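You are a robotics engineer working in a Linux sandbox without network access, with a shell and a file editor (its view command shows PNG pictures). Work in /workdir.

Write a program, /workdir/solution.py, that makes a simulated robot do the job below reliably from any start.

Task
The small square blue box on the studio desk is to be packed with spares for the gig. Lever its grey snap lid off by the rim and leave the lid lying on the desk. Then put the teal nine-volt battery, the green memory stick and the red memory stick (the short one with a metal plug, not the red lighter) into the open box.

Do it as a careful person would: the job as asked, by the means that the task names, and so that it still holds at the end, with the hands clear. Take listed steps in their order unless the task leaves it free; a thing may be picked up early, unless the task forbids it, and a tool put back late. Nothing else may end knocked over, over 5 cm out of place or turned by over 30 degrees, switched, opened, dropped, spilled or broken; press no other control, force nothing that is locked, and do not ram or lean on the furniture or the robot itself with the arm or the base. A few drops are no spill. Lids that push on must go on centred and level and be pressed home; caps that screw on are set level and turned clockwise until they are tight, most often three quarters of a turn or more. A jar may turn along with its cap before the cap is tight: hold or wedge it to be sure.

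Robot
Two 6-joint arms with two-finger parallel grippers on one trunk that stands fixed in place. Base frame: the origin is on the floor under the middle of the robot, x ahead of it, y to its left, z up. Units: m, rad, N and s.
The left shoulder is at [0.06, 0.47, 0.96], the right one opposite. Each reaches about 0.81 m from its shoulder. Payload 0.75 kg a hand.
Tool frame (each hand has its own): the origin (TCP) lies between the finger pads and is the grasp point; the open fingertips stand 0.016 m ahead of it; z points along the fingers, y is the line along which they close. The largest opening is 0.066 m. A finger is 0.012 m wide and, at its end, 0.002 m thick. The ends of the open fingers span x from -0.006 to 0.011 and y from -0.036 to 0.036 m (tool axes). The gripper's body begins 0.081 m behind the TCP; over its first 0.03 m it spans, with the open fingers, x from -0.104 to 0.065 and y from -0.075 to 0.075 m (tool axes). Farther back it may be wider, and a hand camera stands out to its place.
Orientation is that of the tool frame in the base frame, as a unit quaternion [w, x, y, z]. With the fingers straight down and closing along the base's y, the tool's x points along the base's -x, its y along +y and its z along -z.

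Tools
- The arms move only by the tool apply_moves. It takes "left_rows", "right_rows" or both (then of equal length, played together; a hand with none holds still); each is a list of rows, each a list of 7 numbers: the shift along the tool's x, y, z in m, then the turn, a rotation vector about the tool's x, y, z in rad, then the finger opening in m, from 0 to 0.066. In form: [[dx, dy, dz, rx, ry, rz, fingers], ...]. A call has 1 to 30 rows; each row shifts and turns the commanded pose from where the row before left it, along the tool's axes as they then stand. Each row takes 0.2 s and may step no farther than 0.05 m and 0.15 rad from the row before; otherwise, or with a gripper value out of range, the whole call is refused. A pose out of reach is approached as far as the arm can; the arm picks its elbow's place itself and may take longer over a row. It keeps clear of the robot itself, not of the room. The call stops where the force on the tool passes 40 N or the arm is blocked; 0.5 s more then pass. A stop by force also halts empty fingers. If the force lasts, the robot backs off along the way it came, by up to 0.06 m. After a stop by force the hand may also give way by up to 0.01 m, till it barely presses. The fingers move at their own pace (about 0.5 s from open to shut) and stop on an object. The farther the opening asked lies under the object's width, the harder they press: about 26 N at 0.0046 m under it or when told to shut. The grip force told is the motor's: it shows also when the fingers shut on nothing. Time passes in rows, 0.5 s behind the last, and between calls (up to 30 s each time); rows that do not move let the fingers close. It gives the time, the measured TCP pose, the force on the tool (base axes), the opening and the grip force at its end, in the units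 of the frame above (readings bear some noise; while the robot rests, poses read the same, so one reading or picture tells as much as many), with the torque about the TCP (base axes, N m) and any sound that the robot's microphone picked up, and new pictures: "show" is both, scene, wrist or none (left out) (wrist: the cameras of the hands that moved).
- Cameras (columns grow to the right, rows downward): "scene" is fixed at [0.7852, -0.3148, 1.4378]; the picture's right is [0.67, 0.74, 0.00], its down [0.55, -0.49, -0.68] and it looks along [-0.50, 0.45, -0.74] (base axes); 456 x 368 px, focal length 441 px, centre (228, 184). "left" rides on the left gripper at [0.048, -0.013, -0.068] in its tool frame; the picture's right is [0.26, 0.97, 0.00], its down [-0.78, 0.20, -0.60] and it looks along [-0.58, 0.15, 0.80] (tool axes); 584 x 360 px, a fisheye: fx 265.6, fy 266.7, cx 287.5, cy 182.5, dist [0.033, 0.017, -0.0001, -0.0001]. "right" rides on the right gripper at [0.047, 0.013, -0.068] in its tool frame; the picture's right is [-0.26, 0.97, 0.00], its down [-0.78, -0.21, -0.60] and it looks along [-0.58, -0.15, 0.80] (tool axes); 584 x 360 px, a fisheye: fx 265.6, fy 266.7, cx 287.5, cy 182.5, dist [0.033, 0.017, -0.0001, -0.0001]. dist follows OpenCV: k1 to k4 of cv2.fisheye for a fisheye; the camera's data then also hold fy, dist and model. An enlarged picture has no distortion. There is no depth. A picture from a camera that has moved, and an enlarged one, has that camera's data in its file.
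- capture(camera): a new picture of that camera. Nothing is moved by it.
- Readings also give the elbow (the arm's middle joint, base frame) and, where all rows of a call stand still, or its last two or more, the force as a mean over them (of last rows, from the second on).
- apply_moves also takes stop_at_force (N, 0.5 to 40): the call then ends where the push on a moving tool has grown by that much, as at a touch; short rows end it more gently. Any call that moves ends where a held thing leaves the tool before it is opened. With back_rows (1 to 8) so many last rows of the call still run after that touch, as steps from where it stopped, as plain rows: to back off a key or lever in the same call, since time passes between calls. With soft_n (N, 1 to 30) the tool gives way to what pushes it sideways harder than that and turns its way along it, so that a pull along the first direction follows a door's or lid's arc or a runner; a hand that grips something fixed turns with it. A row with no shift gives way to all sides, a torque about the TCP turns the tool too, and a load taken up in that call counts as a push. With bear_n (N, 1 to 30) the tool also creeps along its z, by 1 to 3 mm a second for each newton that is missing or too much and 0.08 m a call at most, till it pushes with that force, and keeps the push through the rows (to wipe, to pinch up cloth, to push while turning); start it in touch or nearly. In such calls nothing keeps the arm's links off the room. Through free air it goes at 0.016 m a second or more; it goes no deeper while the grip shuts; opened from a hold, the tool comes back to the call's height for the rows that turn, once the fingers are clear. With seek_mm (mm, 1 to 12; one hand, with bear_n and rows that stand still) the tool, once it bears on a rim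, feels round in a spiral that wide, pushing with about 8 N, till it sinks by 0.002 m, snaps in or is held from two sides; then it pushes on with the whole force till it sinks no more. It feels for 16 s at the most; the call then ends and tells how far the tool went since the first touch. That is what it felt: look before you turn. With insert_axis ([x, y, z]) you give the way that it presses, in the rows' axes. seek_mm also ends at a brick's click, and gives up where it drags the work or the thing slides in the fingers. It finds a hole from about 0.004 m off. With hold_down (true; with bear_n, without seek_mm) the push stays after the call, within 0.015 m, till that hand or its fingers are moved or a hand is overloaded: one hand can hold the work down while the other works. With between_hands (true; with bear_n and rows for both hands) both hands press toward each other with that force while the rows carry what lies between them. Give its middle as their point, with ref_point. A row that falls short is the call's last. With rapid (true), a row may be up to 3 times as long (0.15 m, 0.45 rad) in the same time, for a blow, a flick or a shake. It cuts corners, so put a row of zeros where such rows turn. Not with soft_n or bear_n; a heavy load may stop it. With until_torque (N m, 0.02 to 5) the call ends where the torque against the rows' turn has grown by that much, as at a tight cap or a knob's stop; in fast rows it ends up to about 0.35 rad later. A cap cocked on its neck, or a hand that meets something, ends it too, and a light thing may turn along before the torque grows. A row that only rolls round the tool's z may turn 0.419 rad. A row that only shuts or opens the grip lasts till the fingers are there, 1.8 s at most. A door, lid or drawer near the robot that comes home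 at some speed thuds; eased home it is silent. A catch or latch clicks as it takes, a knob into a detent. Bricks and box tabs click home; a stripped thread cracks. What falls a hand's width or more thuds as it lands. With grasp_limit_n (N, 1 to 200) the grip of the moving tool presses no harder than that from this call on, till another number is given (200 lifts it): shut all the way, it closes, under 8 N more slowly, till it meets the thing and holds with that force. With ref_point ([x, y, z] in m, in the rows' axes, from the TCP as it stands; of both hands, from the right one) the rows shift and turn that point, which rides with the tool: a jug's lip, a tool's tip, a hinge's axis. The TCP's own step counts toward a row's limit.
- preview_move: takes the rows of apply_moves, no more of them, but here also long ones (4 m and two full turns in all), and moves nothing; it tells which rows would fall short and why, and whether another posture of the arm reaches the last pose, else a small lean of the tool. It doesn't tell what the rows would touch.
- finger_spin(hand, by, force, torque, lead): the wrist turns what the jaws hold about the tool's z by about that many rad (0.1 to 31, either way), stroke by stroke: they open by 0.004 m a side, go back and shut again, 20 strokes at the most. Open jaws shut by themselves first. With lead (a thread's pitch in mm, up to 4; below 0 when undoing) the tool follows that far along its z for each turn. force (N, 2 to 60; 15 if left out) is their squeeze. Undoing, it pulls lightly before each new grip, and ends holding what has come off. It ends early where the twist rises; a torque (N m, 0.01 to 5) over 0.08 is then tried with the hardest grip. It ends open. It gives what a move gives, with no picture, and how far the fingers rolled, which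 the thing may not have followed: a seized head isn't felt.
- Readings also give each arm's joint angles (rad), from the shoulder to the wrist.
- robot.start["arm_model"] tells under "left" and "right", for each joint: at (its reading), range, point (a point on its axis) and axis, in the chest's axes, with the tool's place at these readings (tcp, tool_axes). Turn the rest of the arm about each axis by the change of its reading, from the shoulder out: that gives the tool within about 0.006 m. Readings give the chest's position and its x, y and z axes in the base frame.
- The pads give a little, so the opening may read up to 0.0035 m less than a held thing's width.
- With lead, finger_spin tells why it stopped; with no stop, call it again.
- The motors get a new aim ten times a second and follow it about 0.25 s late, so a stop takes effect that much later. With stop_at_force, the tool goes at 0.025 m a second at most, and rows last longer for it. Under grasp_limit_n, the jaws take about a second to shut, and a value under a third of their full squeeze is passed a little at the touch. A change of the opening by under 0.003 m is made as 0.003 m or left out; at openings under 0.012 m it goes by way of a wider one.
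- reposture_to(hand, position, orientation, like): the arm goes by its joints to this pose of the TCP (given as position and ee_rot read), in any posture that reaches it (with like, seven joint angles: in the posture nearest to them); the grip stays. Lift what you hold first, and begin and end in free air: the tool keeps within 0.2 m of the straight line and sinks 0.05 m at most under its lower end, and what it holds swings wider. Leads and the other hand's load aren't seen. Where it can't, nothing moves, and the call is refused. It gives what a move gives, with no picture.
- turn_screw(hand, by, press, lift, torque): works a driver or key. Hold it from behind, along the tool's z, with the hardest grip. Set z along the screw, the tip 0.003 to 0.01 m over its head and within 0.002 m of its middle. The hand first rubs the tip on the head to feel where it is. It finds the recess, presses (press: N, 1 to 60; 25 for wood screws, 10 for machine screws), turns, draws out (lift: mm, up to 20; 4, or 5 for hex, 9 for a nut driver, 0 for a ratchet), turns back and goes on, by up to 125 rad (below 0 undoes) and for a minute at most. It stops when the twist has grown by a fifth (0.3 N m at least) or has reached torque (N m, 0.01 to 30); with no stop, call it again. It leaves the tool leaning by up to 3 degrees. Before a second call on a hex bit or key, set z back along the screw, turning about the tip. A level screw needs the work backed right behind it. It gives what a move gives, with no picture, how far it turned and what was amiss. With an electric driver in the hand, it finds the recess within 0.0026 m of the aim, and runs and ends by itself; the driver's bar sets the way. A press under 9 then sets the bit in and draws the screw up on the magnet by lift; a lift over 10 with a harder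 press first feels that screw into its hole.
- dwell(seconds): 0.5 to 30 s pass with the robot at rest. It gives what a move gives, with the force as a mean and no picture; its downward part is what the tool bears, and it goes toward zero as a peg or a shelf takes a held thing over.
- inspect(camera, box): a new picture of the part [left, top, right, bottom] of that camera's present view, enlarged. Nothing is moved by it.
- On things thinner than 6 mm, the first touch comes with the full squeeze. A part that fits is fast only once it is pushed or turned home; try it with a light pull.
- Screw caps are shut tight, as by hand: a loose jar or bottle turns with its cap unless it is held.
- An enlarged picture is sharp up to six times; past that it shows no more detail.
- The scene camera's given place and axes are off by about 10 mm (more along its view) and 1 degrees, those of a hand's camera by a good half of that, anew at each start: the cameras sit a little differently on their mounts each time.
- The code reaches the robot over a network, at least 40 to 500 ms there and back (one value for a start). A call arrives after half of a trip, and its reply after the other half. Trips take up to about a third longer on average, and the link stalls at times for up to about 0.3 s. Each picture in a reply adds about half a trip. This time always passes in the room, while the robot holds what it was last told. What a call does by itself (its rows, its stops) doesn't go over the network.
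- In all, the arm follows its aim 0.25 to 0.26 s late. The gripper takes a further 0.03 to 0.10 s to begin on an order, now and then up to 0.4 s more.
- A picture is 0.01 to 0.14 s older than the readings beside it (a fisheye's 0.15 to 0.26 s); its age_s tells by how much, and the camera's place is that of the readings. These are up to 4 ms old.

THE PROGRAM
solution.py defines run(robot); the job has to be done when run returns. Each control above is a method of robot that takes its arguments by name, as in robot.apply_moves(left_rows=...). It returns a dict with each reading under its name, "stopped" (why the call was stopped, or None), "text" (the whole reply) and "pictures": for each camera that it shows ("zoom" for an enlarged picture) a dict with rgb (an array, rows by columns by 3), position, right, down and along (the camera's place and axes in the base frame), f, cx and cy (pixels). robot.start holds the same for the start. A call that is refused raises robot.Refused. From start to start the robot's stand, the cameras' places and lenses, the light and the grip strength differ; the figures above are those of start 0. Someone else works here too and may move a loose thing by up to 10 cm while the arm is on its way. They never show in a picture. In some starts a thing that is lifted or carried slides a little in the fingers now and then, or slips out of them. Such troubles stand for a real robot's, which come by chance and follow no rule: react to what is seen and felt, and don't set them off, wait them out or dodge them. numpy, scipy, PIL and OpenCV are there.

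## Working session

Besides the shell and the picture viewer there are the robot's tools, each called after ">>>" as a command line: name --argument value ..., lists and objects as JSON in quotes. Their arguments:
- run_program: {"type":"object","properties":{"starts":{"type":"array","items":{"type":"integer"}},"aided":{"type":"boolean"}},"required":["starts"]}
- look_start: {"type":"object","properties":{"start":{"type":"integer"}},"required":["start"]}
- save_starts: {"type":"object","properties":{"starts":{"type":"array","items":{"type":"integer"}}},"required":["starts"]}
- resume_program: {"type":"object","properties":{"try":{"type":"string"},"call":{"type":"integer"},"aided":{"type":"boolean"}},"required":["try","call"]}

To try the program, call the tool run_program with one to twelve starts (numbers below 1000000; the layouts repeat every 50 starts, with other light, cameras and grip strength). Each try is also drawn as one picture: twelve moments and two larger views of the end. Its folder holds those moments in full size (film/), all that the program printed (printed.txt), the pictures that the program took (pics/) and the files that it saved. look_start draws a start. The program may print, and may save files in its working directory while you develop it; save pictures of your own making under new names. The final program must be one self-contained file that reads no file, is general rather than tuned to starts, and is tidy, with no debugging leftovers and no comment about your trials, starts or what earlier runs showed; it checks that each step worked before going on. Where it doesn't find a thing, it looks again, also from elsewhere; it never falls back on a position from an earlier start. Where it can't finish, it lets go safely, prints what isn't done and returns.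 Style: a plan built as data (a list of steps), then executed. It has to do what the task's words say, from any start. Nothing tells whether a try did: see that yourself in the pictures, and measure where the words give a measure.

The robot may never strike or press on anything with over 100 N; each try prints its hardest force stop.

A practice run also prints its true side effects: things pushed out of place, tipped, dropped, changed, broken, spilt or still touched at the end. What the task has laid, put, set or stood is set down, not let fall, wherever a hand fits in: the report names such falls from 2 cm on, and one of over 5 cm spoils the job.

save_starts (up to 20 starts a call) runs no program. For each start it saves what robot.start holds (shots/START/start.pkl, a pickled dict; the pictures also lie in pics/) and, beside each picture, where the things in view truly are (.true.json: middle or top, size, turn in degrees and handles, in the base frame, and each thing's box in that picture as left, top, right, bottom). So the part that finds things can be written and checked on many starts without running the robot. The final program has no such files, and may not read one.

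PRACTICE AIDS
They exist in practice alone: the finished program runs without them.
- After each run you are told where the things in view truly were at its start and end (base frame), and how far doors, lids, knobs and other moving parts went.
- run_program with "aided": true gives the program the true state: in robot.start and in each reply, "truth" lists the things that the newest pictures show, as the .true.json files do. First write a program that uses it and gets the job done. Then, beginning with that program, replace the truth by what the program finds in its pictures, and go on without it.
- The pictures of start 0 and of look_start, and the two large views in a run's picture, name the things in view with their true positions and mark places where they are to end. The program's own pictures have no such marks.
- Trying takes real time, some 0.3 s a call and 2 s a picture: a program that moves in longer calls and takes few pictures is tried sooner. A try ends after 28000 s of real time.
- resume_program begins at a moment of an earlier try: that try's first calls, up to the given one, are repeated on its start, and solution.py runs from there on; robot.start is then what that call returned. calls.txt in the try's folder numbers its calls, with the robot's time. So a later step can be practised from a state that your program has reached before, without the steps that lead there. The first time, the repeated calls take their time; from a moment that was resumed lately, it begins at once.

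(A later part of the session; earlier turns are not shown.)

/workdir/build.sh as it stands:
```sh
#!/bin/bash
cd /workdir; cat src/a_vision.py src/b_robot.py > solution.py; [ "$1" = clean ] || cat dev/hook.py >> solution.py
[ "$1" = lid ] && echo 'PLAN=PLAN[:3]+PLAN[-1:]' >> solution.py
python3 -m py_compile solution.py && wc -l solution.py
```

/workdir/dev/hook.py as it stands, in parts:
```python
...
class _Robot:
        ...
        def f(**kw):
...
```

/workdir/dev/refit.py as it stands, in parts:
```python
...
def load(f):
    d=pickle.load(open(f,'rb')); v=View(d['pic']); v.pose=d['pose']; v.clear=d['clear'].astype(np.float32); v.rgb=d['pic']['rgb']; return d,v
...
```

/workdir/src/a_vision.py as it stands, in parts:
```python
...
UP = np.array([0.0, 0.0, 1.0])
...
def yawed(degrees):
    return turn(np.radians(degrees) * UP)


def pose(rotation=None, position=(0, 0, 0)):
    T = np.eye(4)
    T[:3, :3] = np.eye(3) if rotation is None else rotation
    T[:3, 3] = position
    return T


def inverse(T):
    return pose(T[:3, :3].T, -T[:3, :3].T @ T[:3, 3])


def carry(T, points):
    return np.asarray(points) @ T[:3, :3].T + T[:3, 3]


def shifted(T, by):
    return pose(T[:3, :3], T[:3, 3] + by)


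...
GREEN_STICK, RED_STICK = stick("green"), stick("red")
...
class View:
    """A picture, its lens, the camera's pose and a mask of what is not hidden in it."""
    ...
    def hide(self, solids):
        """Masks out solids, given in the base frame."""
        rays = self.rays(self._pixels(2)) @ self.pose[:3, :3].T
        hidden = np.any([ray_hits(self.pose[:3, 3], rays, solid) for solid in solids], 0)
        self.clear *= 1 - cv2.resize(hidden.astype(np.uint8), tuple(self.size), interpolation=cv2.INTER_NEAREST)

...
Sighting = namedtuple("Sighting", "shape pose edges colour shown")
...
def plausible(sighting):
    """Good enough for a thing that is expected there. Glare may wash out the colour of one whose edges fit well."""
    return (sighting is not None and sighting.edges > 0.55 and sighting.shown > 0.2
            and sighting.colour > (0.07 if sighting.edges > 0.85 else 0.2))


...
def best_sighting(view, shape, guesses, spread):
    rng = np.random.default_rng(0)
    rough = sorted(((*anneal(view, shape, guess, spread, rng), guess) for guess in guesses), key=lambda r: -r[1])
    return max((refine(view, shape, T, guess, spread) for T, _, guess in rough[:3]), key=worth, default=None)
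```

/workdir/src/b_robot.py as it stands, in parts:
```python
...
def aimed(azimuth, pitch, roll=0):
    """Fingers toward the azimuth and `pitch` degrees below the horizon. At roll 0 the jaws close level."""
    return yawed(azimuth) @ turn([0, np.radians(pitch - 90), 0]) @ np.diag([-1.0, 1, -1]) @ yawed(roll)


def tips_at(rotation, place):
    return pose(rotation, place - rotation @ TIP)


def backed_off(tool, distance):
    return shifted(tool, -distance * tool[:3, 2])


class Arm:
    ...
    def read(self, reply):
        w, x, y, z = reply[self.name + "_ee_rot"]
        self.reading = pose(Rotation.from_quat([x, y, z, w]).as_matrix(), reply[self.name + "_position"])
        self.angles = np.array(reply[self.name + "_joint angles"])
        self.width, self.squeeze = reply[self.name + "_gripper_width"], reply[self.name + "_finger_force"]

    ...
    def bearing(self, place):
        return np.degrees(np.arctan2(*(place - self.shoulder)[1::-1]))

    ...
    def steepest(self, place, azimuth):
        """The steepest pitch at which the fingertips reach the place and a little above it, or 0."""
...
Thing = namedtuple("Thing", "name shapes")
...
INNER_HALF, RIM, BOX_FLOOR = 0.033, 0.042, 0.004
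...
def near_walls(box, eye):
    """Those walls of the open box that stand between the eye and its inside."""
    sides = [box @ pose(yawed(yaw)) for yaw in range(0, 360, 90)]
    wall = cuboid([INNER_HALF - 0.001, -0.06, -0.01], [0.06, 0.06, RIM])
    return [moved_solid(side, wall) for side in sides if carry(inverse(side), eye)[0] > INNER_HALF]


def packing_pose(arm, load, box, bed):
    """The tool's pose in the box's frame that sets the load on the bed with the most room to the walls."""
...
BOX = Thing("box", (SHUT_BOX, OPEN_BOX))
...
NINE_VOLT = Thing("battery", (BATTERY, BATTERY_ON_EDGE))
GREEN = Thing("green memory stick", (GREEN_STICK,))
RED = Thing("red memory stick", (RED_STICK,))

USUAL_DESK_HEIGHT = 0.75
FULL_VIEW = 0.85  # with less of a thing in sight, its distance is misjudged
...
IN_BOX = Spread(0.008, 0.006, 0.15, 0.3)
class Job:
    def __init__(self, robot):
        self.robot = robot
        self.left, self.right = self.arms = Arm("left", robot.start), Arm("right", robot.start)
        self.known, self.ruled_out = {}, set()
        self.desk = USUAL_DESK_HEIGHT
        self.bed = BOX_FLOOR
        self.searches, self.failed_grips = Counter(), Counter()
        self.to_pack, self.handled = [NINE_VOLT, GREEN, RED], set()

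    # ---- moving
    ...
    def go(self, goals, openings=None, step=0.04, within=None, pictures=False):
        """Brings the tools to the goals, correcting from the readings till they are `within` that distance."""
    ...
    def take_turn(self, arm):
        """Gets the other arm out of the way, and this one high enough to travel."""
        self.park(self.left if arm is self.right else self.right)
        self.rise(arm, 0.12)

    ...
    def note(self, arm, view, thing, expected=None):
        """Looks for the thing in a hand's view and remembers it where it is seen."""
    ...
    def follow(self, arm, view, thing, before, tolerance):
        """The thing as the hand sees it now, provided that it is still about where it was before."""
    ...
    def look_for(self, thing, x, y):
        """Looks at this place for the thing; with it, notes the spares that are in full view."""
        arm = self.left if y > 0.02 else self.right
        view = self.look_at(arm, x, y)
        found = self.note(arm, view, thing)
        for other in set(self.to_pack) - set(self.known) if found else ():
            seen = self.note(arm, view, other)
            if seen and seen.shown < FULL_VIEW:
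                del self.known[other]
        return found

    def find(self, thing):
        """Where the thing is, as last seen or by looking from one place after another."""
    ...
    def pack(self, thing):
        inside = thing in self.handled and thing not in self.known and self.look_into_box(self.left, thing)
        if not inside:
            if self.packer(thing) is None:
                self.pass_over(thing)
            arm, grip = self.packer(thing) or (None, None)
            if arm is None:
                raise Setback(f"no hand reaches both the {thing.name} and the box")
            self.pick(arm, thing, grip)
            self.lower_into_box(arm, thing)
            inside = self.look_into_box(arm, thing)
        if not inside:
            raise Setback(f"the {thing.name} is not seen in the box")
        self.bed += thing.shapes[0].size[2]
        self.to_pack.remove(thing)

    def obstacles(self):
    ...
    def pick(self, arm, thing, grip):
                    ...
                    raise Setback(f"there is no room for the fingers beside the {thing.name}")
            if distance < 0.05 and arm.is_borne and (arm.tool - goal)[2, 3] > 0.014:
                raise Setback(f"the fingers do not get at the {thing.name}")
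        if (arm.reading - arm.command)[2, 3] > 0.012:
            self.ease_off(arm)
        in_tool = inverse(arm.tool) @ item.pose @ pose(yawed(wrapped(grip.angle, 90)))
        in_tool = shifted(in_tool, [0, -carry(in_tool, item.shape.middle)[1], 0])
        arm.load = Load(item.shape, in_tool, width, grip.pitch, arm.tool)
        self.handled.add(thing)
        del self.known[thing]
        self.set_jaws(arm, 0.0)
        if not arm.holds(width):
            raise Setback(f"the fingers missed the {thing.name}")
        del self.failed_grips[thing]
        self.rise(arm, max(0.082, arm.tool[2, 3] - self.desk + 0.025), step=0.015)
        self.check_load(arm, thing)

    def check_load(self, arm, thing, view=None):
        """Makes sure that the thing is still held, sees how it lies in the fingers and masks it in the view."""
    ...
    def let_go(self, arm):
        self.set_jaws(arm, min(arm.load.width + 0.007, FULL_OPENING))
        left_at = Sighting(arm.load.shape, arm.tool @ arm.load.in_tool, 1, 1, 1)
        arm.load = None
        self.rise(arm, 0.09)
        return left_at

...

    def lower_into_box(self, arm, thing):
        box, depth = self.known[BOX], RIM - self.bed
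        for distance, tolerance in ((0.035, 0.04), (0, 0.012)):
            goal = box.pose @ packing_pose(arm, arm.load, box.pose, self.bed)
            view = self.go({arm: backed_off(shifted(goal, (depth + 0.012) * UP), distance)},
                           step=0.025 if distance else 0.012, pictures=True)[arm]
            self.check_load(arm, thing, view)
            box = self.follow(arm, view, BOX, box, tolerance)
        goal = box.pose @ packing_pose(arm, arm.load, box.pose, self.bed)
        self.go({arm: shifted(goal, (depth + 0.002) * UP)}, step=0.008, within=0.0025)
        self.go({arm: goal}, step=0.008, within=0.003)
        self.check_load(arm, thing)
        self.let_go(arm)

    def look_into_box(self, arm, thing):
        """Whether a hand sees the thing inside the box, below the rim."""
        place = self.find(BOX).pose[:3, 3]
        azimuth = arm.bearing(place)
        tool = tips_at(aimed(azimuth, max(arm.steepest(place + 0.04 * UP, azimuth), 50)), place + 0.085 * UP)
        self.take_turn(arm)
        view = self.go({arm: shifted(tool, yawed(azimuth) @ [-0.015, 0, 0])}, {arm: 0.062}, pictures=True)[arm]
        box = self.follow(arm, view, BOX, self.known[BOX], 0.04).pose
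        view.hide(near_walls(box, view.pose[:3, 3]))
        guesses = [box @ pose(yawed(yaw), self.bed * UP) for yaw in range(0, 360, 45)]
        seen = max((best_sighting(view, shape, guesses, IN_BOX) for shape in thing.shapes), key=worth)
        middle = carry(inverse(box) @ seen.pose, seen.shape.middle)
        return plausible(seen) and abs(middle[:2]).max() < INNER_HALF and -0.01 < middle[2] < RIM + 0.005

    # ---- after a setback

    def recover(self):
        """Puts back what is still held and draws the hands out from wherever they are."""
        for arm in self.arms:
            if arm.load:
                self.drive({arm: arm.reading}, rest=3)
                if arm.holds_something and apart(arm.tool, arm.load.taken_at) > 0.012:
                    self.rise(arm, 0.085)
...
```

View /workdir/viz/t.jpg

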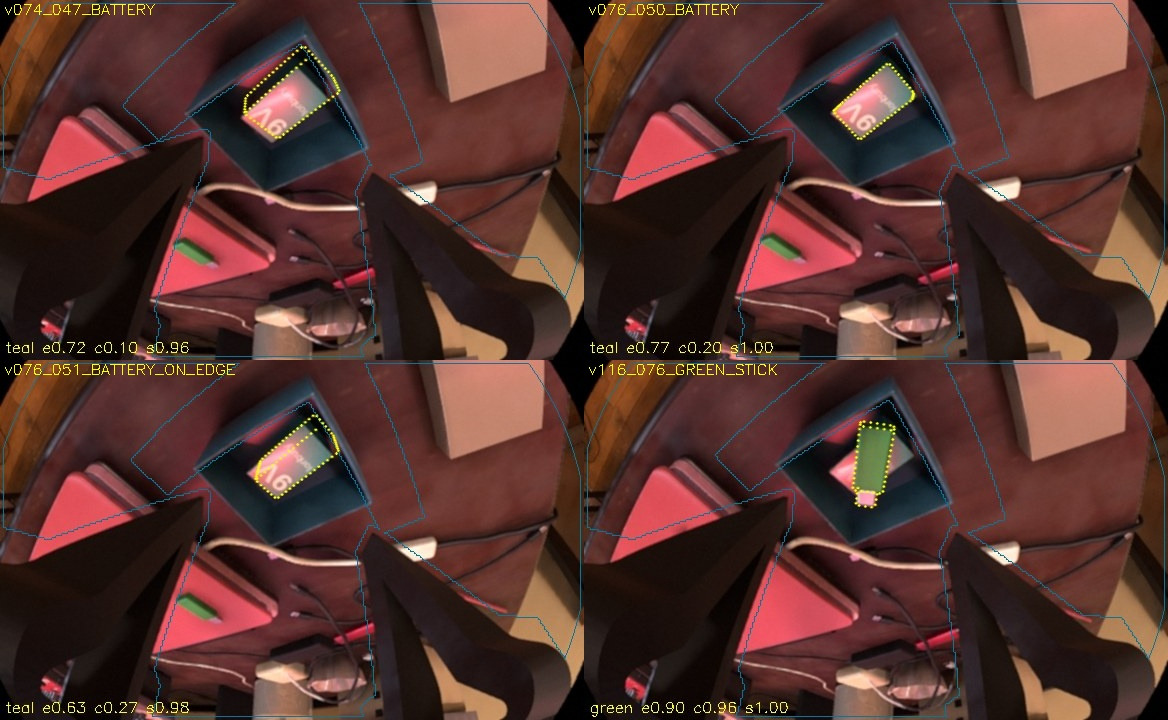

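```bash
cd /workdir && cat > dev/t_inbox.py <<'E'
import sys,glob,pickle,re,numpy as np
from multiprocessing import Pool
exec(open('/workdir/src/a_vision.py').read()); exec(open('/workdir/src/b_robot.py').read())
def one(f):
    p=pickle.load(open(f,'rb'))
    if tuple(p['spread'])!=tuple(IN_BOX): return None
    if p['got'] is None or not plausible(Sighting(None,*p['got'])): return None
    nxt={'BATTERY':(GREEN_STICK,0.017),'GREEN_STICK':(RED_STICK,0.008)}.get(p['shape'])
    if not nxt: return None
    v=View(p['pic']); v.pose=p['pose']; v.clear=p['clear'].astype(np.float32)
    s=best_sighting(v,nxt[0],[shifted(g,nxt[1]*UP) for g in p['guesses']],IN_BOX)
    return f.split('runs/')[1],p['shape'],round(p['got'][1],2),round(p['got'][2],2),round(s.edges,2),round(s.colour,2),plausible(s)
fs=[]
for t in glob.glob('/workdir/runs/07[2-8]*/trace.txt'):
    for m in re.findall(r'(v\d+_\d+_\w+) inbox',open(t).read()): fs.append(t[:-9]+m+'.pkl')
with Pool(8) as P: R=[r for r in P.map(one,fs) if r]
print(len(R),'false positives',sum(r[-1] for r in R))
for r in sorted(R,key=lambda r:-r[4]*r[5])[:10]: print(r)
print('weakest true'); 
for r in sorted(R,key=lambda r:r[2]*r[3])[:8]: print(r)
E
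nproc; time python3 dev/t_inbox.py
```

```text
2
82 false positives 0
('072_start34/v123_076_GREEN_STICK.pkl', 'GREEN_STICK', np.float64(0.88), np.float64(0.96), np.float64(0.53), np.float64(0.35), np.False_)
('074_start42/v129_079_GREEN_STICK.pkl', 'GREEN_STICK', np.float64(0.83), np.float64(0.94), np.float64(0.43), np.float64(0.41), np.False_)
('075_start55/v125_067_GREEN_STICK.pkl', 'GREEN_STICK', np.float64(0.89), np.float64(0.94), np.float64(0.41), np.float64(0.12), np.False_)
('075_start62/v123_067_GREEN_STICK.pkl', 'GREEN_STICK', np.float64(0.73), np.float64(0.94), np.float64(0.45), np.float64(0.09), np.False_)
('075_start48/v143_090_GREEN_STICK.pkl', 'GREEN_STICK', np.float64(0.85), np.float64(0.94), np.float64(0.43), np.float64(0.05), np.False_)
('078_start109/v081_053_BATTERY.pkl', 'BATTERY', np.float32(0.97), np.float64(0.77), np.float64(0.72), np.float64(0.02), np.False_)
('078_start101/v126_083_GREEN_STICK.pkl', 'GREEN_STICK', np.float64(0.98), np.float64(0.95), np.float64(0.98), np.float64(0.01), np.False_)
('074_start43/v084_050_GREEN_STICK.pkl', 'GREEN_STICK', np.float64(0.94), np.float64(0.93), np.float64(0.96), np.float64(0.01), np.False_)
('074_start39/v077_052_GREEN_STICK.pkl', 'GREEN_STICK', np.float64(0.94), np.float64(0.95), np.float64(0.94), np.float64(0.01), np.False_)
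('074_start47/v077_051_GREEN_STICK.pkl', 'GREEN_STICK', np.float64(0.94), np.float64(0.96), np.float64(0.94), np.float64(0.01), np.False_)
weakest true
('075_start56/v080_048_BATTERY.pkl', 'BATTERY', np.float32(0.97), np.float64(0.16), np.float64(0.62), np.float64(0.01), np.False_)
('075_start62/v076_044_BATTERY.pkl', 'BATTERY', np.float32(0.86), np.float64(0.22), np.float64(0.59), np.float64(0.01), np.False_)
('075_start56/v078_045_BATTERY.pkl', 'BATTERY', np.float32(0.98), np.float64(0.2), np.float64(0.65), np.float64(0.01), np.False_)
('075_start55/v078_044_BATTERY.pkl', 'BATTERY', np.float32(0.8), np.float64(0.32), np.float64(0.58), np.float64(0.01), np.False_)
('075_start50/v082_050_BATTERY.pkl', 'BATTERY', np.float32(0.91), np.float64(0.33), np.float64(0.69), np.float64(0.01), np.False_)
('076_start62/v078_050_BATTERY.pkl', 'BATTERY', np.float32(0.88), np.float64(0.36), np.float64(0.66), np.float64(0.01), np.False_)
('072_start35/v076_046_BATTERY.pkl', 'BATTERY', np.float32(0.89), np.float64(0.39), np.float64(0.59), np.float64(0.01), np.False_)
('075_start48/v105_068_BATTERY.pkl', 'BATTERY', np.float32(0.88), np.float64(0.4), np.float64(0.55), np.float64(0.01), np.False_)
real	0m12.869s
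user	0m24.161s
sys	0m0.756s
```

```bash
cd /workdir && for n in BATTERY GREEN_STICK RED_STICK; do echo $n; grep -h "_$n inbox" runs/07[2-8]*/trace.txt | awk '{print $4,$5}' | sort | head -14 | tr '\n' ';'; echo; done
```

```text
BATTERY
e0.31 c0.29;e0.31 c0.38;e0.32 c0.30;e0.32 c0.48;e0.38 c0.46;e0.40 c0.38;e0.40 c0.50;e0.45 c0.27;e0.47 c0.31;e0.67 c0.71;e0.72 c0.10;e0.77 c0.20;e0.80 c0.32;e0.80 c0.68;
GREEN_STICK
e0.60 c0.01;e0.65 c0.01;e0.67 c0.01;e0.70 c0.01;e0.73 c0.94;e0.75 c0.96;e0.79 c0.94;e0.79 c0.96;e0.79 c0.96;e0.82 c0.94;e0.83 c0.94;e0.83 c0.95;e0.83 c0.95;e0.83 c0.96;
RED_STICK
e0.62 c0.92;e0.71 c0.93;e0.73 c0.01;e0.75 c0.75;e0.79 c0.01;e0.79 c0.66;e0.81 c0.52;e0.81 c0.92;e0.82 c0.92;e0.83 c0.46;e0.83 c0.73;e0.83 c0.77;e0.83 c0.81;e0.85 c0.59;
```

```bash
cd /workdir && python3 - <<'E'
p='src/b_robot.py'; s=open(p).read()
def rep(a,b,n=1):
    global s
    assert s.count(a)==n,(a,s.count(a)); s=s.replace(a,b)
rep('''RED = Thing("red memory stick", (RED_STICK,))
''','''RED = Thing("red memory stick", (RED_STICK,))
SPARES = (NINE_VOLT, GREEN, RED)
''')
rep('''        self.bed = BOX_FLOOR
''','')
rep('''        self.to_pack, self.handled = [NINE_VOLT, GREEN, RED], set()
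''','''        self.handled, self.in_box = set(), set()
''')
rep('''        for other in set(self.to_pack) - set(self.known) if found else ():
            seen = self.note(arm, view, other)
            if seen and seen.shown < FULL_VIEW:
                del self.known[other]
''','''        for other in SPARES:
            if found and other not in self.known and other not in self.in_box:
                seen = self.note(arm, view, other)
                if seen and seen.shown < FULL_VIEW:
                    del self.known[other]
''')
rep('''        self.bed += thing.shapes[0].size[2]
        self.to_pack.remove(thing)
''','''        self.in_box.add(thing)

    def bed(self, thing):
        """How high over the desk the thing comes to lie in the box, on those that are in it."""
        return BOX_FLOOR + sum(other.shapes[0].size[2] for other in self.in_box - {thing})
''')
rep('''        self.handled.add(thing)
''','''        self.handled.add(thing)
        self.in_box.discard(thing)
''')
old=s[s.index("    def lower_into_box"):s.index("    # ---- after a setback")]
new='''    def lower_into_box(self, arm, thing):
        box, bed = self.known[BOX], self.bed(thing)
        for distance, tolerance in ((0.035, 0.04), (0, 0.012)):
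            goal = box.pose @ packing_pose(arm, arm.load, box.pose, bed)
            view = self.go({arm: backed_off(shifted(goal, (RIM - bed + 0.012) * UP), distance)},
                           step=0.025 if distance else 0.012, pictures=True)[arm]
            self.check_load(arm, thing, view)
            box = self.follow(arm, view, BOX, box, tolerance)
        goal = box.pose @ packing_pose(arm, arm.load, box.pose, bed)
        self.go({arm: shifted(goal, (RIM - bed + 0.002) * UP)}, step=0.008, within=0.0025)
        self.go({arm: goal}, step=0.008, within=0.003)
        self.check_load(arm, thing)
        self.let_go(arm)
        self.in_box.add(thing)

    def look_into_box(self, arm, thing):
        """Whether a hand sees the thing inside the box, below the rim. Against glare, it looks from several sides."""
        place = self.find(BOX).pose[:3, 3]
        azimuth = arm.bearing(place)
        tool = tips_at(aimed(azimuth, max(arm.steepest(place + 0.04 * UP, azimuth), 50)), place + 0.085 * UP)
        self.take_turn(arm)
        for aside in (0, 0.04, -0.04):
            goal = shifted(tool, yawed(azimuth) @ [-0.015, aside, 0])
            view = self.go({arm: goal}, {arm: 0.062}, pictures=True)[arm]
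            box = self.follow(arm, view, BOX, self.known[BOX], 0.04).pose
            view.hide(near_walls(box, view.pose[:3, 3]))
            guesses = [box @ pose(yawed(yaw), self.bed(thing) * UP) for yaw in range(0, 360, 45)]
            seen = max((best_sighting(view, shape, guesses, IN_BOX) for shape in thing.shapes), key=worth)
            middle = carry(inverse(box) @ seen.pose, seen.shape.middle)
            within_walls = abs(middle[:2]).max() < INNER_HALF and -0.01 < middle[2] < RIM + 0.005
            if within_walls and plausible(seen) and seen.edges > 0.65:
                return True
        return False

'''
s=s.replace(old,new)
open(p,'w').write(s)
E
grep -n "self.bed\|to_pack" src/b_robot.py; ./build.sh; python3 -c "
exec(open('src/a_vision.py').read()); exec(open('src/b_robot.py').read()); print({RED,GREEN}-{RED})"
```

```text
798:        box, bed = self.known[BOX], self.bed(thing)
823:            guesses = [box @ pose(yawed(yaw), self.bed(thing) * UP) for yaw in range(0, 360, 45)]
1449 solution.py
{Thing(name='green memory stick', shapes=(<__main__.Shape object at 0x7fdd22aa5130>,))}
```

>>> run_program --starts '[213,214,215,216,217,219,220,221,222,223,224,226]' --aided true

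```text
start 213: the program ran to its end; ended at 313 s after 193 calls; force stops 0; side effects: none; picture: runs/079_start213/film.png
truly, at the start (base frame, m): ear plug box middle [0.49, 0.13, 0.771], turned -90.0 degrees; nine volt battery middle [0.53, -0.09, 0.792], turned -90.0 degrees; memory stick middle [0.476, -0.03, 0.787], turned -90.0 degrees; memory stick middle [0.566, -0.02, 0.787], turned -90.0 degrees; ear plug box lid middle [0.49, 0.13, 0.803], turned -90.0 degrees; laptop lid middle [0.526, -0.141, 0.78], turned to -0.0 degrees (shut 0.0, open 103.0); laptop middle [0.533, -0.141, 0.761], turned -86.0 degrees; white adapter lead middle [0.565, 0.077, 0.759]; video adapter middle [0.62, 0.165, 0.755], turned 76.0 degrees; usb plug middle [0.566, 0.07, 0.754], turned 80.0 degrees; loose usb cable middle [0.659, 0.182, 0.755]; usb plug middle [0.677, 0.316, 0.754], turned -62.0 degrees; first f key middle [0.514, -0.474, 0.856], turned to -0.0 degrees (shut 0.0, open 4.0); jack plug middle [0.622, 0.056, 0.754], turned 13.0 degrees; first f sharp key middle [0.534, -0.486, 0.865], turned to -0.0 degrees (shut 0.0, open 6.0)
truly, at the end (base frame, m): ear plug box middle [0.487, 0.129, 0.771], turned -97.0 degrees; nine volt battery middle [0.488, 0.128, 0.762], turned 78.0 degrees; memory stick middle [0.49, 0.128, 0.783], turned -138.0 degrees; memory stick middle [0.488, 0.131, 0.775], turned -148.0 degrees; ear plug box lid middle [0.479, 0.264, 0.761], turned -102.0 degrees; first g key middle [0.51, -0.498, 0.855], turned to -0.0 degrees (shut 0.0, open 4.0); first a key middle [0.51, -0.52, 0.855], turned to -0.0 degrees (shut 0.0, open 4.0); laptop lid middle [0.526, -0.141, 0.78], turned to -0.0 degrees (shut 0.0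, open 103.0); first b key middle [0.515, -0.544, 0.856], turned to -0.0 degrees (shut 0.0, open 4.0); first a sharp key middle [0.534, -0.531, 0.865], turned to -0.0 degrees (shut 0.0, open 6.0); second c key middle [0.515, -0.564, 0.856], turned to -0.0 degrees (shut 0.0, open 4.0); red keyboard octave down button middle [0.625, -0.421, 0.88], slid to -0.0 (shut 0.0, open 0.002); laptop middle [0.533, -0.141, 0.761], turned -86.0 degrees; red keyboard arp button middle [0.625, -0.451, 0.88], slid to -0.0 (shut 0.0, open 0.002); second c sharp key middle [0.535, -0.576, 0.865], turned to -0.0 degrees (shut 0.0, open 6.0); second d sharp key middle [0.535, -0.599, 0.865], turned to -0.0 degrees (shut 0.0, open 6.0)
truly, parts that move: laptop lid turns from 0 (shut) to 103 (open) degrees: -0 at the start, -0 to -0 on the way, -0 at the end; first f key turns from 0 (shut) to 4 (open) degrees: -0 at the start, -0 to -0 on the way, -0 at the end; first f sharp key turns from 0 (shut) to 6 (open) degrees: -0 at the start, -0 to -0 on the way, -0 at the end; snare fader slides from 0 (shut) to 80 (open) mm: -0 at the start, -0 to -0 on the way, -0 at the end; hats fader slides from 0 (shut) to 80 (open) mm: -0 at the start, -0 to -0 on the way, -0 at the end; bass fader slides from 0 (shut) to 80 (open) mm: -0 at the start, -0 to -0 on the way, -0 at the end; keys fader slides from 0 (shut) to 80 (open) mm: -0 at the start, -0 to -0 on the way, -0 at the end; red keyboard hold button slides from 0 (shut) to 2 (open) mm: -0 at the start, -0 to -0 on the way, -0 at the end
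put the battery into the box: the battery has moved
Done.

start 214: the program ran to its end; ended at 180 s after 104 calls; force stops 0; side effects: none; picture: runs/079_start214/film.png
truly, at the start (base frame, m): ear plug box middle [0.39, 0.08, 0.771], turned -90.0 degrees; nine volt battery middle [0.43, -0.14, 0.792], turned -90.0 degrees; memory stick middle [0.376, -0.08, 0.787], turned -90.0 degrees; memory stick middle [0.466, -0.07, 0.787], turned -90.0 degrees; laptop lid middle [0.426, -0.191, 0.78], turned to -0.0 degrees (shut 0.0, open 103.0); ear plug box lid middle [0.39, 0.08, 0.803], turned -90.0 degrees; laptop middle [0.433, -0.191, 0.761], turned -86.0 degrees; white adapter lead middle [0.465, 0.027, 0.759]; usb plug middle [0.466, 0.02, 0.754], turned 80.0 degrees; jack plug middle [0.522, 0.006, 0.754], turned 13.0 degrees; usb plug middle [0.574, -0.019, 0.754], turned 38.0 degrees; video adapter middle [0.52, 0.115, 0.755], turned 76.0 degrees; loose usb cable middle [0.559, 0.132, 0.755]; usb hub lead middle [0.628, -0.226, 0.754]; usb hub middle [0.666, -0.07, 0.76], turned -78.0 degrees; lighter middle [0.649, 0.032, 0.757], turned -164.0 degrees
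truly, at the end (base frame, m): ear plug box middle [0.383, 0.069, 0.771], turned -91.0 degrees; nine volt battery middle [0.387, 0.07, 0.762], turned -9.0 degrees; memory stick middle [0.384, 0.073, 0.783], turned -51.0 degrees; memory stick middle [0.386, 0.072, 0.775], turned -40.0 degrees; laptop lid middle [0.426, -0.191, 0.78], turned to -0.0 degrees (shut 0.0, open 103.0); ear plug box lid middle [0.393, 0.199, 0.761], turned -93.0 degrees; kick fader middle [0.364, -0.498, 0.815], slid to -0.0 (shut 0.0, open 0.08); laptop middle [0.433, -0.191, 0.761], turned -86.0 degrees; first f key middle [0.414, -0.524, 0.856], turned to -0.0 degrees (shut 0.0, open 4.0); snare fader middle [0.364, -0.533, 0.815], slid to -0.0 (shut 0.0, open 0.08); first f sharp key middle [0.434, -0.536, 0.865], turned to -0.0 degrees (shut 0.0, open 6.0); first g key middle [0.41, -0.548, 0.855], turned to -0.0 degrees (shut 0.0, open 4.0); red keyboard octave down button middle [0.525, -0.471, 0.88], slid to -0.0 (shut 0.0, open 0.002); first g sharp key middle [0.434, -0.559, 0.865], turned to -0.0 degrees (shut 0.0, open 6.0); first a key middle [0.41, -0.57, 0.855], turned to -0.0 degrees (shut 0.0, open 4.0); red keyboard arp button middle [0.525, -0.501, 0.88], slid to -0.0 (shut 0.0, open 0.002)
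truly, parts that move: laptop lid turns from 0 (shut) to 103 (open) degrees: -0 at the start, -0 to -0 on the way, -0 at the end; kick fader slides from 0 (shut) to 80 (open) mm: -0 at the start, -0 to -0 on the way, -0 at the end; first f key turns from 0 (shut) to 4 (open) degrees: -0 at the start, -0 to -0 on the way, -0 at the end; snare fader slides from 0 (shut) to 80 (open) mm: -0 at the start, -0 to -0 on the way, -0 at the end; first f sharp key turns from 0 (shut) to 6 (open) degrees: -0 at the start, -0 to -0 on the way, -0 at the end; first g key turns from 0 (shut) to 4 (open) degrees: -0 at the start, -0 to -0 on the way, -0 at the end; first g sharp key turns from 0 (shut) to 6 (open) degrees: -0 at the start, -0 to -0 on the way, -0 at the end; first a key turns from 0 (shut) to 4 (open) degrees: -0 at the start, -0 to -0 on the way, -0 at the end
Done.

start 215: the program ran to its end; ended at 261 s after 156 calls; force stops 0; side effects: none; picture: runs/079_start215/film.png
truly, at the start (base frame, m): ear plug box middle [0.44, 0.13, 0.771], turned -90.0 degrees; nine volt battery middle [0.48, -0.09, 0.792], turned -90.0 degrees; memory stick middle [0.426, -0.03, 0.787], turned -90.0 degrees; memory stick middle [0.516, -0.02, 0.787], turned -90.0 degrees; ear plug box lid middle [0.44, 0.13, 0.803], turned -90.0 degrees; laptop lid middle [0.476, -0.141, 0.78], turned to -0.0 degrees (shut 0.0, open 103.0); laptop middle [0.483, -0.141, 0.761], turned -86.0 degrees; white adapter lead middle [0.515, 0.077, 0.759]; usb plug middle [0.516, 0.07, 0.754], turned 80.0 degrees; jack plug middle [0.572, 0.056, 0.754], turned 13.0 degrees; video adapter middle [0.57, 0.165, 0.755], turned 76.0 degrees
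truly, at the end (base frame, m): ear plug box middle [0.443, 0.125, 0.771], turned -88.0 degrees; nine volt battery middle [0.443, 0.127, 0.762], turned -89.0 degrees; memory stick middle [0.442, 0.124, 0.783], turned -138.0 degrees; memory stick middle [0.44, 0.123, 0.775], turned -137.0 degrees; ear plug box lid middle [0.45, 0.255, 0.761], turned -95.0 degrees; snare fader middle [0.414, -0.483, 0.815], slid to -0.0 (shut 0.0, open 0.08); hats fader middle [0.414, -0.517, 0.815], slid to -0.0 (shut 0.0, open 0.08); laptop lid middle [0.476, -0.141, 0.78], turned to -0.0 degrees (shut 0.0, open 103.0); red keyboard octave down button middle [0.575, -0.421, 0.88], slid to -0.0 (shut 0.0, open 0.002); bass fader middle [0.414, -0.552, 0.815], slid to -0.0 (shut 0.0, open 0.08); laptop middle [0.483, -0.141, 0.761], turned -86.0 degrees; keys fader middle [0.414, -0.586, 0.815], slid to -0.0 (shut 0.0, open 0.08); second d key middle [0.461, -0.588, 0.855], turned to -0.0 degrees (shut 0.0, open 4.0); video adapter middle [0.57, 0.165, 0.755], turned 76.0 degrees; second e key middle [0.465, -0.612, 0.856], turned to -0.0 degrees (shut 0.0, open 4.0); white adapter lead middle [0.515, 0.077, 0.759]
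truly, parts that move: laptop lid turns from 0 (shut) to 103 (open) degrees: -0 at the start, -0 to -0 on the way, -0 at the end; kick fader slides from 0 (shut) to 80 (open) mm: -0 at the start, -0 to -0 on the way, -0 at the end; first f key turns from 0 (shut) to 4 (open) degrees: -0 at the start, -0 to -0 on the way, -0 at the end; snare fader slides from 0 (shut) to 80 (open) mm: -0 at the start, -0 to -0 on the way, -0 at the end; first g key turns from 0 (shut) to 4 (open) degrees: -0 at the start, -0 to -0 on the way, -0 at the end; hats fader slides from 0 (shut) to 80 (open) mm: -0 at the start, -0 to -0 on the way, -0 at the end; first a key turns from 0 (shut) to 4 (open) degrees: -0 at the start, -0 to -0 on the way, -0 at the end; first g sharp key turns from 0 (shut) to 6 (open) degrees: -0 at the start, -0 to -0 on the way, -0 at the end
Done.

start 216: the program ran to its end; ended at 193 s after 102 calls; force stops 0; side effects: none; picture: runs/079_start216/film.png
truly, at the start (base frame, m): ear plug box middle [0.44, 0.03, 0.771], turned -90.0 degrees; nine volt battery middle [0.48, -0.19, 0.792], turned -90.0 degrees; memory stick middle [0.426, -0.13, 0.787], turned -90.0 degrees; memory stick middle [0.516, -0.12, 0.787], turned -90.0 degrees; ear plug box lid middle [0.44, 0.03, 0.803], turned -90.0 degrees; white adapter lead middle [0.515, -0.023, 0.759]; usb plug middle [0.516, -0.03, 0.754], turned 80.0 degrees; video adapter middle [0.57, 0.065, 0.755], turned 76.0 degrees; loose usb cable middle [0.61, 0.081, 0.755]; jack plug middle [0.572, -0.044, 0.754], turned 13.0 degrees; laptop lid middle [0.476, -0.241, 0.78], turned to -0.0 degrees (shut 0.0, open 103.0); usb plug middle [0.627, 0.215, 0.754], turned -62.0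 degrees; laptop middle [0.483, -0.241, 0.761], turned -86.0 degrees; usb plug middle [0.624, -0.069, 0.754], turned 38.0 degrees; loose audio cable middle [0.702, 0.058, 0.763]; loose usb cable middle [0.703, 0.031, 0.758]
truly, at the end (base frame, m): ear plug box middle [0.439, 0.021, 0.771], turned -88.0 degrees; nine volt battery middle [0.44, 0.02, 0.762], turned -7.0 degrees; memory stick middle [0.438, 0.022, 0.783], turned -38.0 degrees; memory stick middle [0.439, 0.021, 0.775], turned -38.0 degrees; laptop lid middle [0.476, -0.241, 0.78], turned to -0.0 degrees (shut 0.0, open 103.0); laptop middle [0.483, -0.241, 0.761], turned -86.0 degrees; ear plug box lid middle [0.442, 0.151, 0.761], turned -91.0 degrees; kick fader middle [0.414, -0.548, 0.815], slid to -0.0 (shut 0.0, open 0.08); first f key middle [0.464, -0.574, 0.856], turned to -0.0 degrees (shut 0.0, open 4.0); snare fader middle [0.414, -0.583, 0.815], slid to -0.0 (shut 0.0, open 0.08); first f sharp key middle [0.484, -0.586, 0.865], turned to -0.0 degrees (shut 0.0, open 6.0); first g key middle [0.46, -0.598, 0.855], turned to -0.0 degrees (shut 0.0, open 4.0); hats fader middle [0.414, -0.617, 0.815], slid to -0.0 (shut 0.0, open 0.08); first g sharp key middle [0.484, -0.609, 0.865], turned to -0.0 degrees (shut 0.0, open 6.0); first a key middle [0.46, -0.62, 0.855], turned to -0.0 degrees (shut 0.0, open 4.0); first a sharp key middle [0.484, -0.631, 0.865], turned to -0.0 degrees (shut 0.0, open 6.0)
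truly, parts that move: laptop lid turns from 0 (shut) to 103 (open) degrees: -0 at the start, -0 to -0 on the way, -0 at the end; kick fader slides from 0 (shut) to 80 (open) mm: -0 at the start, -0 to -0 on the way, -0 at the end; first f key turns from 0 (shut) to 4 (open) degrees: -0 at the start, -0 to -0 on the way, -0 at the end; snare fader slides from 0 (shut) to 80 (open) mm: -0 at the start, -0 to -0 on the way, -0 at the end; first f sharp key turns from 0 (shut) to 6 (open) degrees: -0 at the start, -0 to -0 on the way, -0 at the end; first g key turns from 0 (shut) to 4 (open) degrees: -0 at the start, -0 to -0 on the way, -0 at the end; hats fader slides from 0 (shut) to 80 (open) mm: -0 at the start, -0 to -0 on the way, -0 at the end; first g sharp key turns from 0 (shut) to 6 (open) degrees: -0 at the start, -0 to -0 on the way, -0 at the end
Done.

start 217: the program ran to its end; ended at 261 s after 161 calls; force stops 0; side effects: none; picture: runs/079_start217/film.png
truly, at the start (base frame, m): ear plug box middle [0.44, 0.08, 0.771], turned -90.0 degrees; nine volt battery middle [0.48, -0.14, 0.792], turned -90.0 degrees; memory stick middle [0.426, -0.08, 0.787], turned -90.0 degrees; memory stick middle [0.516, -0.07, 0.787], turned -90.0 degrees; ear plug box lid middle [0.44, 0.08, 0.803], turned -90.0 degrees; laptop lid middle [0.476, -0.191, 0.78], turned to -0.0 degrees (shut 0.0, open 103.0); laptop middle [0.483, -0.191, 0.761], turned -86.0 degrees; white adapter lead middle [0.515, 0.027, 0.759]; usb plug middle [0.516, 0.02, 0.754], turned 80.0 degrees; video adapter middle [0.57, 0.115, 0.755], turned 76.0 degrees; jack plug middle [0.572, 0.006, 0.754], turned 13.0 degrees; loose usb cable middle [0.61, 0.131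, 0.755]; usb plug middle [0.624, -0.019, 0.754], turned 38.0 degrees; usb plug middle [0.627, 0.265, 0.754], turned -62.0 degrees
truly, at the end (base frame, m): ear plug box middle [0.444, 0.073, 0.771], turned -89.0 degrees; nine volt battery middle [0.445, 0.074, 0.762], turned -88.0 degrees; memory stick middle [0.445, 0.076, 0.783], turned -139.0 degrees; memory stick middle [0.449, 0.075, 0.775], turned -137.0 degrees; ear plug box lid middle [0.454, 0.2, 0.761], turned -90.0 degrees; kick fader middle [0.414, -0.498, 0.815], slid to -0.0 (shut 0.0, open 0.08); laptop lid middle [0.476, -0.191, 0.78], turned to -0.0 degrees (shut 0.0, open 103.0); first f key middle [0.464, -0.524, 0.856], turned to -0.0 degrees (shut 0.0, open 4.0); laptop middle [0.483, -0.191, 0.761], turned -86.0 degrees; snare fader middle [0.414, -0.533, 0.815], slid to -0.0 (shut 0.0, open 0.08); first g key middle [0.46, -0.548, 0.855], turned to -0.0 degrees (shut 0.0, open 4.0); first f sharp key middle [0.484, -0.536, 0.865], turned to -0.0 degrees (shut 0.0, open 6.0); hats fader middle [0.414, -0.567, 0.815], slid to -0.0 (shut 0.0, open 0.08); first g sharp key middle [0.484, -0.559, 0.865], turned to -0.0 degrees (shut 0.0, open 6.0); first a key middle [0.46, -0.57, 0.855], turned to -0.0 degrees (shut 0.0, open 4.0); first a sharp key middle [0.484, -0.581, 0.865], turned to -0.0 degrees (shut 0.0, open 6.0)
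truly, parts that move: laptop lid turns from 0 (shut) to 103 (open) degrees: -0 at the start, -0 to -0 on the way, -0 at the end; kick fader slides from 0 (shut) to 80 (open) mm: -0 at the start, -0 to -0 on the way, -0 at the end; first f key turns from 0 (shut) to 4 (open) degrees: -0 at the start, -0 to -0 on the way, -0 at the end; snare fader slides from 0 (shut) to 80 (open) mm: -0 at the start, -0 to -0 on the way, -0 at the end; first g key turns from 0 (shut) to 4 (open) degrees: -0 at the start, -0 to -0 on the way, -0 at the end; first f sharp key turns from 0 (shut) to 6 (open) degrees: -0 at the start, -0 to -0 on the way, -0 at the end; hats fader slides from 0 (shut) to 80 (open) mm: -0 at the start, -0 to -0 on the way, -0 at the end; first g sharp key turns from 0 (shut) to 6 (open) degrees: -0 at the start, -0 to -0 on the way, -0 at the end
Done.

start 219: the program ran to its end; ended at 348 s after 195 calls; force stops 0; side effects: none; picture: runs/079_start219/film.png
truly, at the start (base frame, m): ear plug box middle [0.49, 0.13, 0.771], turned -90.0 degrees; nine volt battery middle [0.53, -0.09, 0.792], turned -90.0 degrees; memory stick middle [0.476, -0.03, 0.787], turned -90.0 degrees; memory stick middle [0.566, -0.02, 0.787], turned -90.0 degrees; laptop lid middle [0.526, -0.141, 0.78], turned to -0.0 degrees (shut 0.0, open 103.0); laptop middle [0.533, -0.141, 0.761], turned -86.0 degrees; ear plug box lid middle [0.49, 0.13, 0.803], turned -90.0 degrees; white adapter lead middle [0.565, 0.077, 0.759]; usb plug middle [0.566, 0.07, 0.754], turned 80.0 degrees; jack plug middle [0.622, 0.056, 0.754], turned 13.0 degrees; usb plug middle [0.674, 0.031, 0.754], turned 38.0 degrees; kick fader middle [0.464, -0.448, 0.815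], slid to -0.0 (shut 0.0, open 0.08); video adapter middle [0.62, 0.165, 0.755], turned 76.0 degrees; first f key middle [0.514, -0.474, 0.856], turned to -0.0 degrees (shut 0.0, open 4.0); snare fader middle [0.464, -0.483, 0.815], slid to -0.0 (shut 0.0, open 0.08); red keyboard octave down button middle [0.625, -0.421, 0.88], slid to -0.0 (shut 0.0, open 0.002)
truly, at the end (base frame, m): ear plug box middle [0.486, 0.127, 0.771], turned -95.0 degrees; nine volt battery middle [0.487, 0.127, 0.762], turned -94.0 degrees; memory stick middle [0.486, 0.128, 0.783], turned -134.0 degrees; memory stick middle [0.485, 0.127, 0.775], turned -135.0 degrees; kick fader middle [0.464, -0.448, 0.815], slid to -0.0 (shut 0.0, open 0.08); snare fader middle [0.464, -0.483, 0.815], slid to -0.0 (shut 0.0, open 0.08); ear plug box lid middle [0.497, 0.268, 0.761], turned -109.0 degrees; first f key middle [0.514, -0.474, 0.856], turned to -0.0 degrees (shut 0.0, open 4.0); first g key middle [0.51, -0.498, 0.855], turned to -0.0 degrees (shut 0.0, open 4.0); hats fader middle [0.464, -0.517, 0.815], slid to -0.0 (shut 0.0, open 0.08); first f sharp key middle [0.534, -0.486, 0.865], turned to -0.0 degrees (shut 0.0, open 6.0); first a key middle [0.51, -0.52, 0.855], turned to -0.0 degrees (shut 0.0, open 4.0); first g sharp key middle [0.534, -0.509, 0.865], turned to -0.0 degrees (shut 0.0, open 6.0); bass fader middle [0.464, -0.552, 0.815], slid to -0.0 (shut 0.0, open 0.08); first b key middle [0.515, -0.544, 0.856], turned to -0.0 degrees (shut 0.0, open 4.0); first a sharp key middle [0.534, -0.531, 0.865], turned to -0.0 degrees (shut 0.0, open 6.0)
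truly, parts that move: laptop lid turns from 0 (shut) to 103 (open) degrees: -0 at the start, -0 to -0 on the way, -0 at the end; kick fader slides from 0 (shut) to 80 (open) mm: -0 at the start, -0 to -0 on the way, -0 at the end; first f key turns from 0 (shut) to 4 (open) degrees: -0 at the start, -0 to -0 on the way, -0 at the end; snare fader slides from 0 (shut) to 80 (open) mm: -0 at the start, -0 to -0 on the way, -0 at the end; red keyboard octave down button slides from 0 (shut) to 2 (open) mm: -0 at the start, -0 to -0 on the way, -0 at the end; first g key turns from 0 (shut) to 4 (open) degrees: -0 at the start, -0 to -0 on the way, -0 at the end; hats fader slides from 0 (shut) to 80 (open) mm: -0 at the start, -0 to -0 on the way, -0 at the end; first f sharp key turns from 0 (shut) to 6 (open) degrees: -0 at the start, -0 to -0 on the way, -0 at the end
put the battery into the box: stopped in row 7 (left hand): the held thing left the tool; the commanded pose is now the measured one
put the battery into the box: stopped in row 1 (left hand): the held thing left the tool; the commanded pose is now the measured one
Done.

start 220: the program ran to its end; ended at 176 s after 98 calls; force stops 0; side effects: none; picture: runs/079_start220/film.png
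truly, at the start (base frame, m): ear plug box middle [0.39, 0.08, 0.771], turned -90.0 degrees; nine volt battery middle [0.43, -0.14, 0.792], turned -90.0 degrees; memory stick middle [0.376, -0.08, 0.787], turned -90.0 degrees; memory stick middle [0.466, -0.07, 0.787], turned -90.0 degrees; ear plug box lid middle [0.39, 0.08, 0.803], turned -90.0 degrees; laptop lid middle [0.426, -0.191, 0.78], turned to -0.0 degrees (shut 0.0, open 103.0); laptop middle [0.433, -0.191, 0.761], turned -86.0 degrees; white adapter lead middle [0.465, 0.027, 0.759]; usb plug middle [0.466, 0.02, 0.754], turned 80.0 degrees; video adapter middle [0.52, 0.115, 0.755], turned 76.0 degrees; jack plug middle [0.522, 0.006, 0.754], turned 13.0 degrees; loose usb cable middle [0.56, 0.131, 0.755]; usb plug middle [0.574, -0.019, 0.754], turned 38.0 degrees; usb plug middle [0.577, 0.265, 0.754], turned -62.0 degrees; kick fader middle [0.364, -0.498, 0.815], slid to -0.0 (shut 0.0, open 0.08); loose audio cable middle [0.652, 0.108, 0.763]
truly, at the end (base frame, m): ear plug box middle [0.39, 0.07, 0.771], turned -89.0 degrees; nine volt battery middle [0.394, 0.067, 0.762], turned -8.0 degrees; memory stick middle [0.393, 0.071, 0.783], turned -41.0 degrees; memory stick middle [0.39, 0.068, 0.775], turned -41.0 degrees; laptop lid middle [0.426, -0.191, 0.78], turned to -0.0 degrees (shut 0.0, open 103.0); ear plug box lid middle [0.408, 0.2, 0.761], turned -92.0 degrees; kick fader middle [0.364, -0.498, 0.815], slid to -0.0 (shut 0.0, open 0.08); laptop middle [0.433, -0.191, 0.761], turned -86.0 degrees; first f key middle [0.414, -0.524, 0.856], turned to -0.0 degrees (shut 0.0, open 4.0); snare fader middle [0.364, -0.533, 0.815], slid to -0.0 (shut 0.0, open 0.08); first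 f sharp key middle [0.434, -0.536, 0.865], turned to -0.0 degrees (shut 0.0, open 6.0); first g key middle [0.41, -0.548, 0.855], turned to -0.0 degrees (shut 0.0, open 4.0); first g sharp key middle [0.434, -0.559, 0.865], turned to -0.0 degrees (shut 0.0, open 6.0); first a key middle [0.41, -0.57, 0.855], turned to -0.0 degrees (shut 0.0, open 4.0); hats fader middle [0.364, -0.567, 0.815], slid to -0.0 (shut 0.0, open 0.08); first a sharp key middle [0.434, -0.581, 0.865], turned to -0.0 degrees (shut 0.0, open 6.0)
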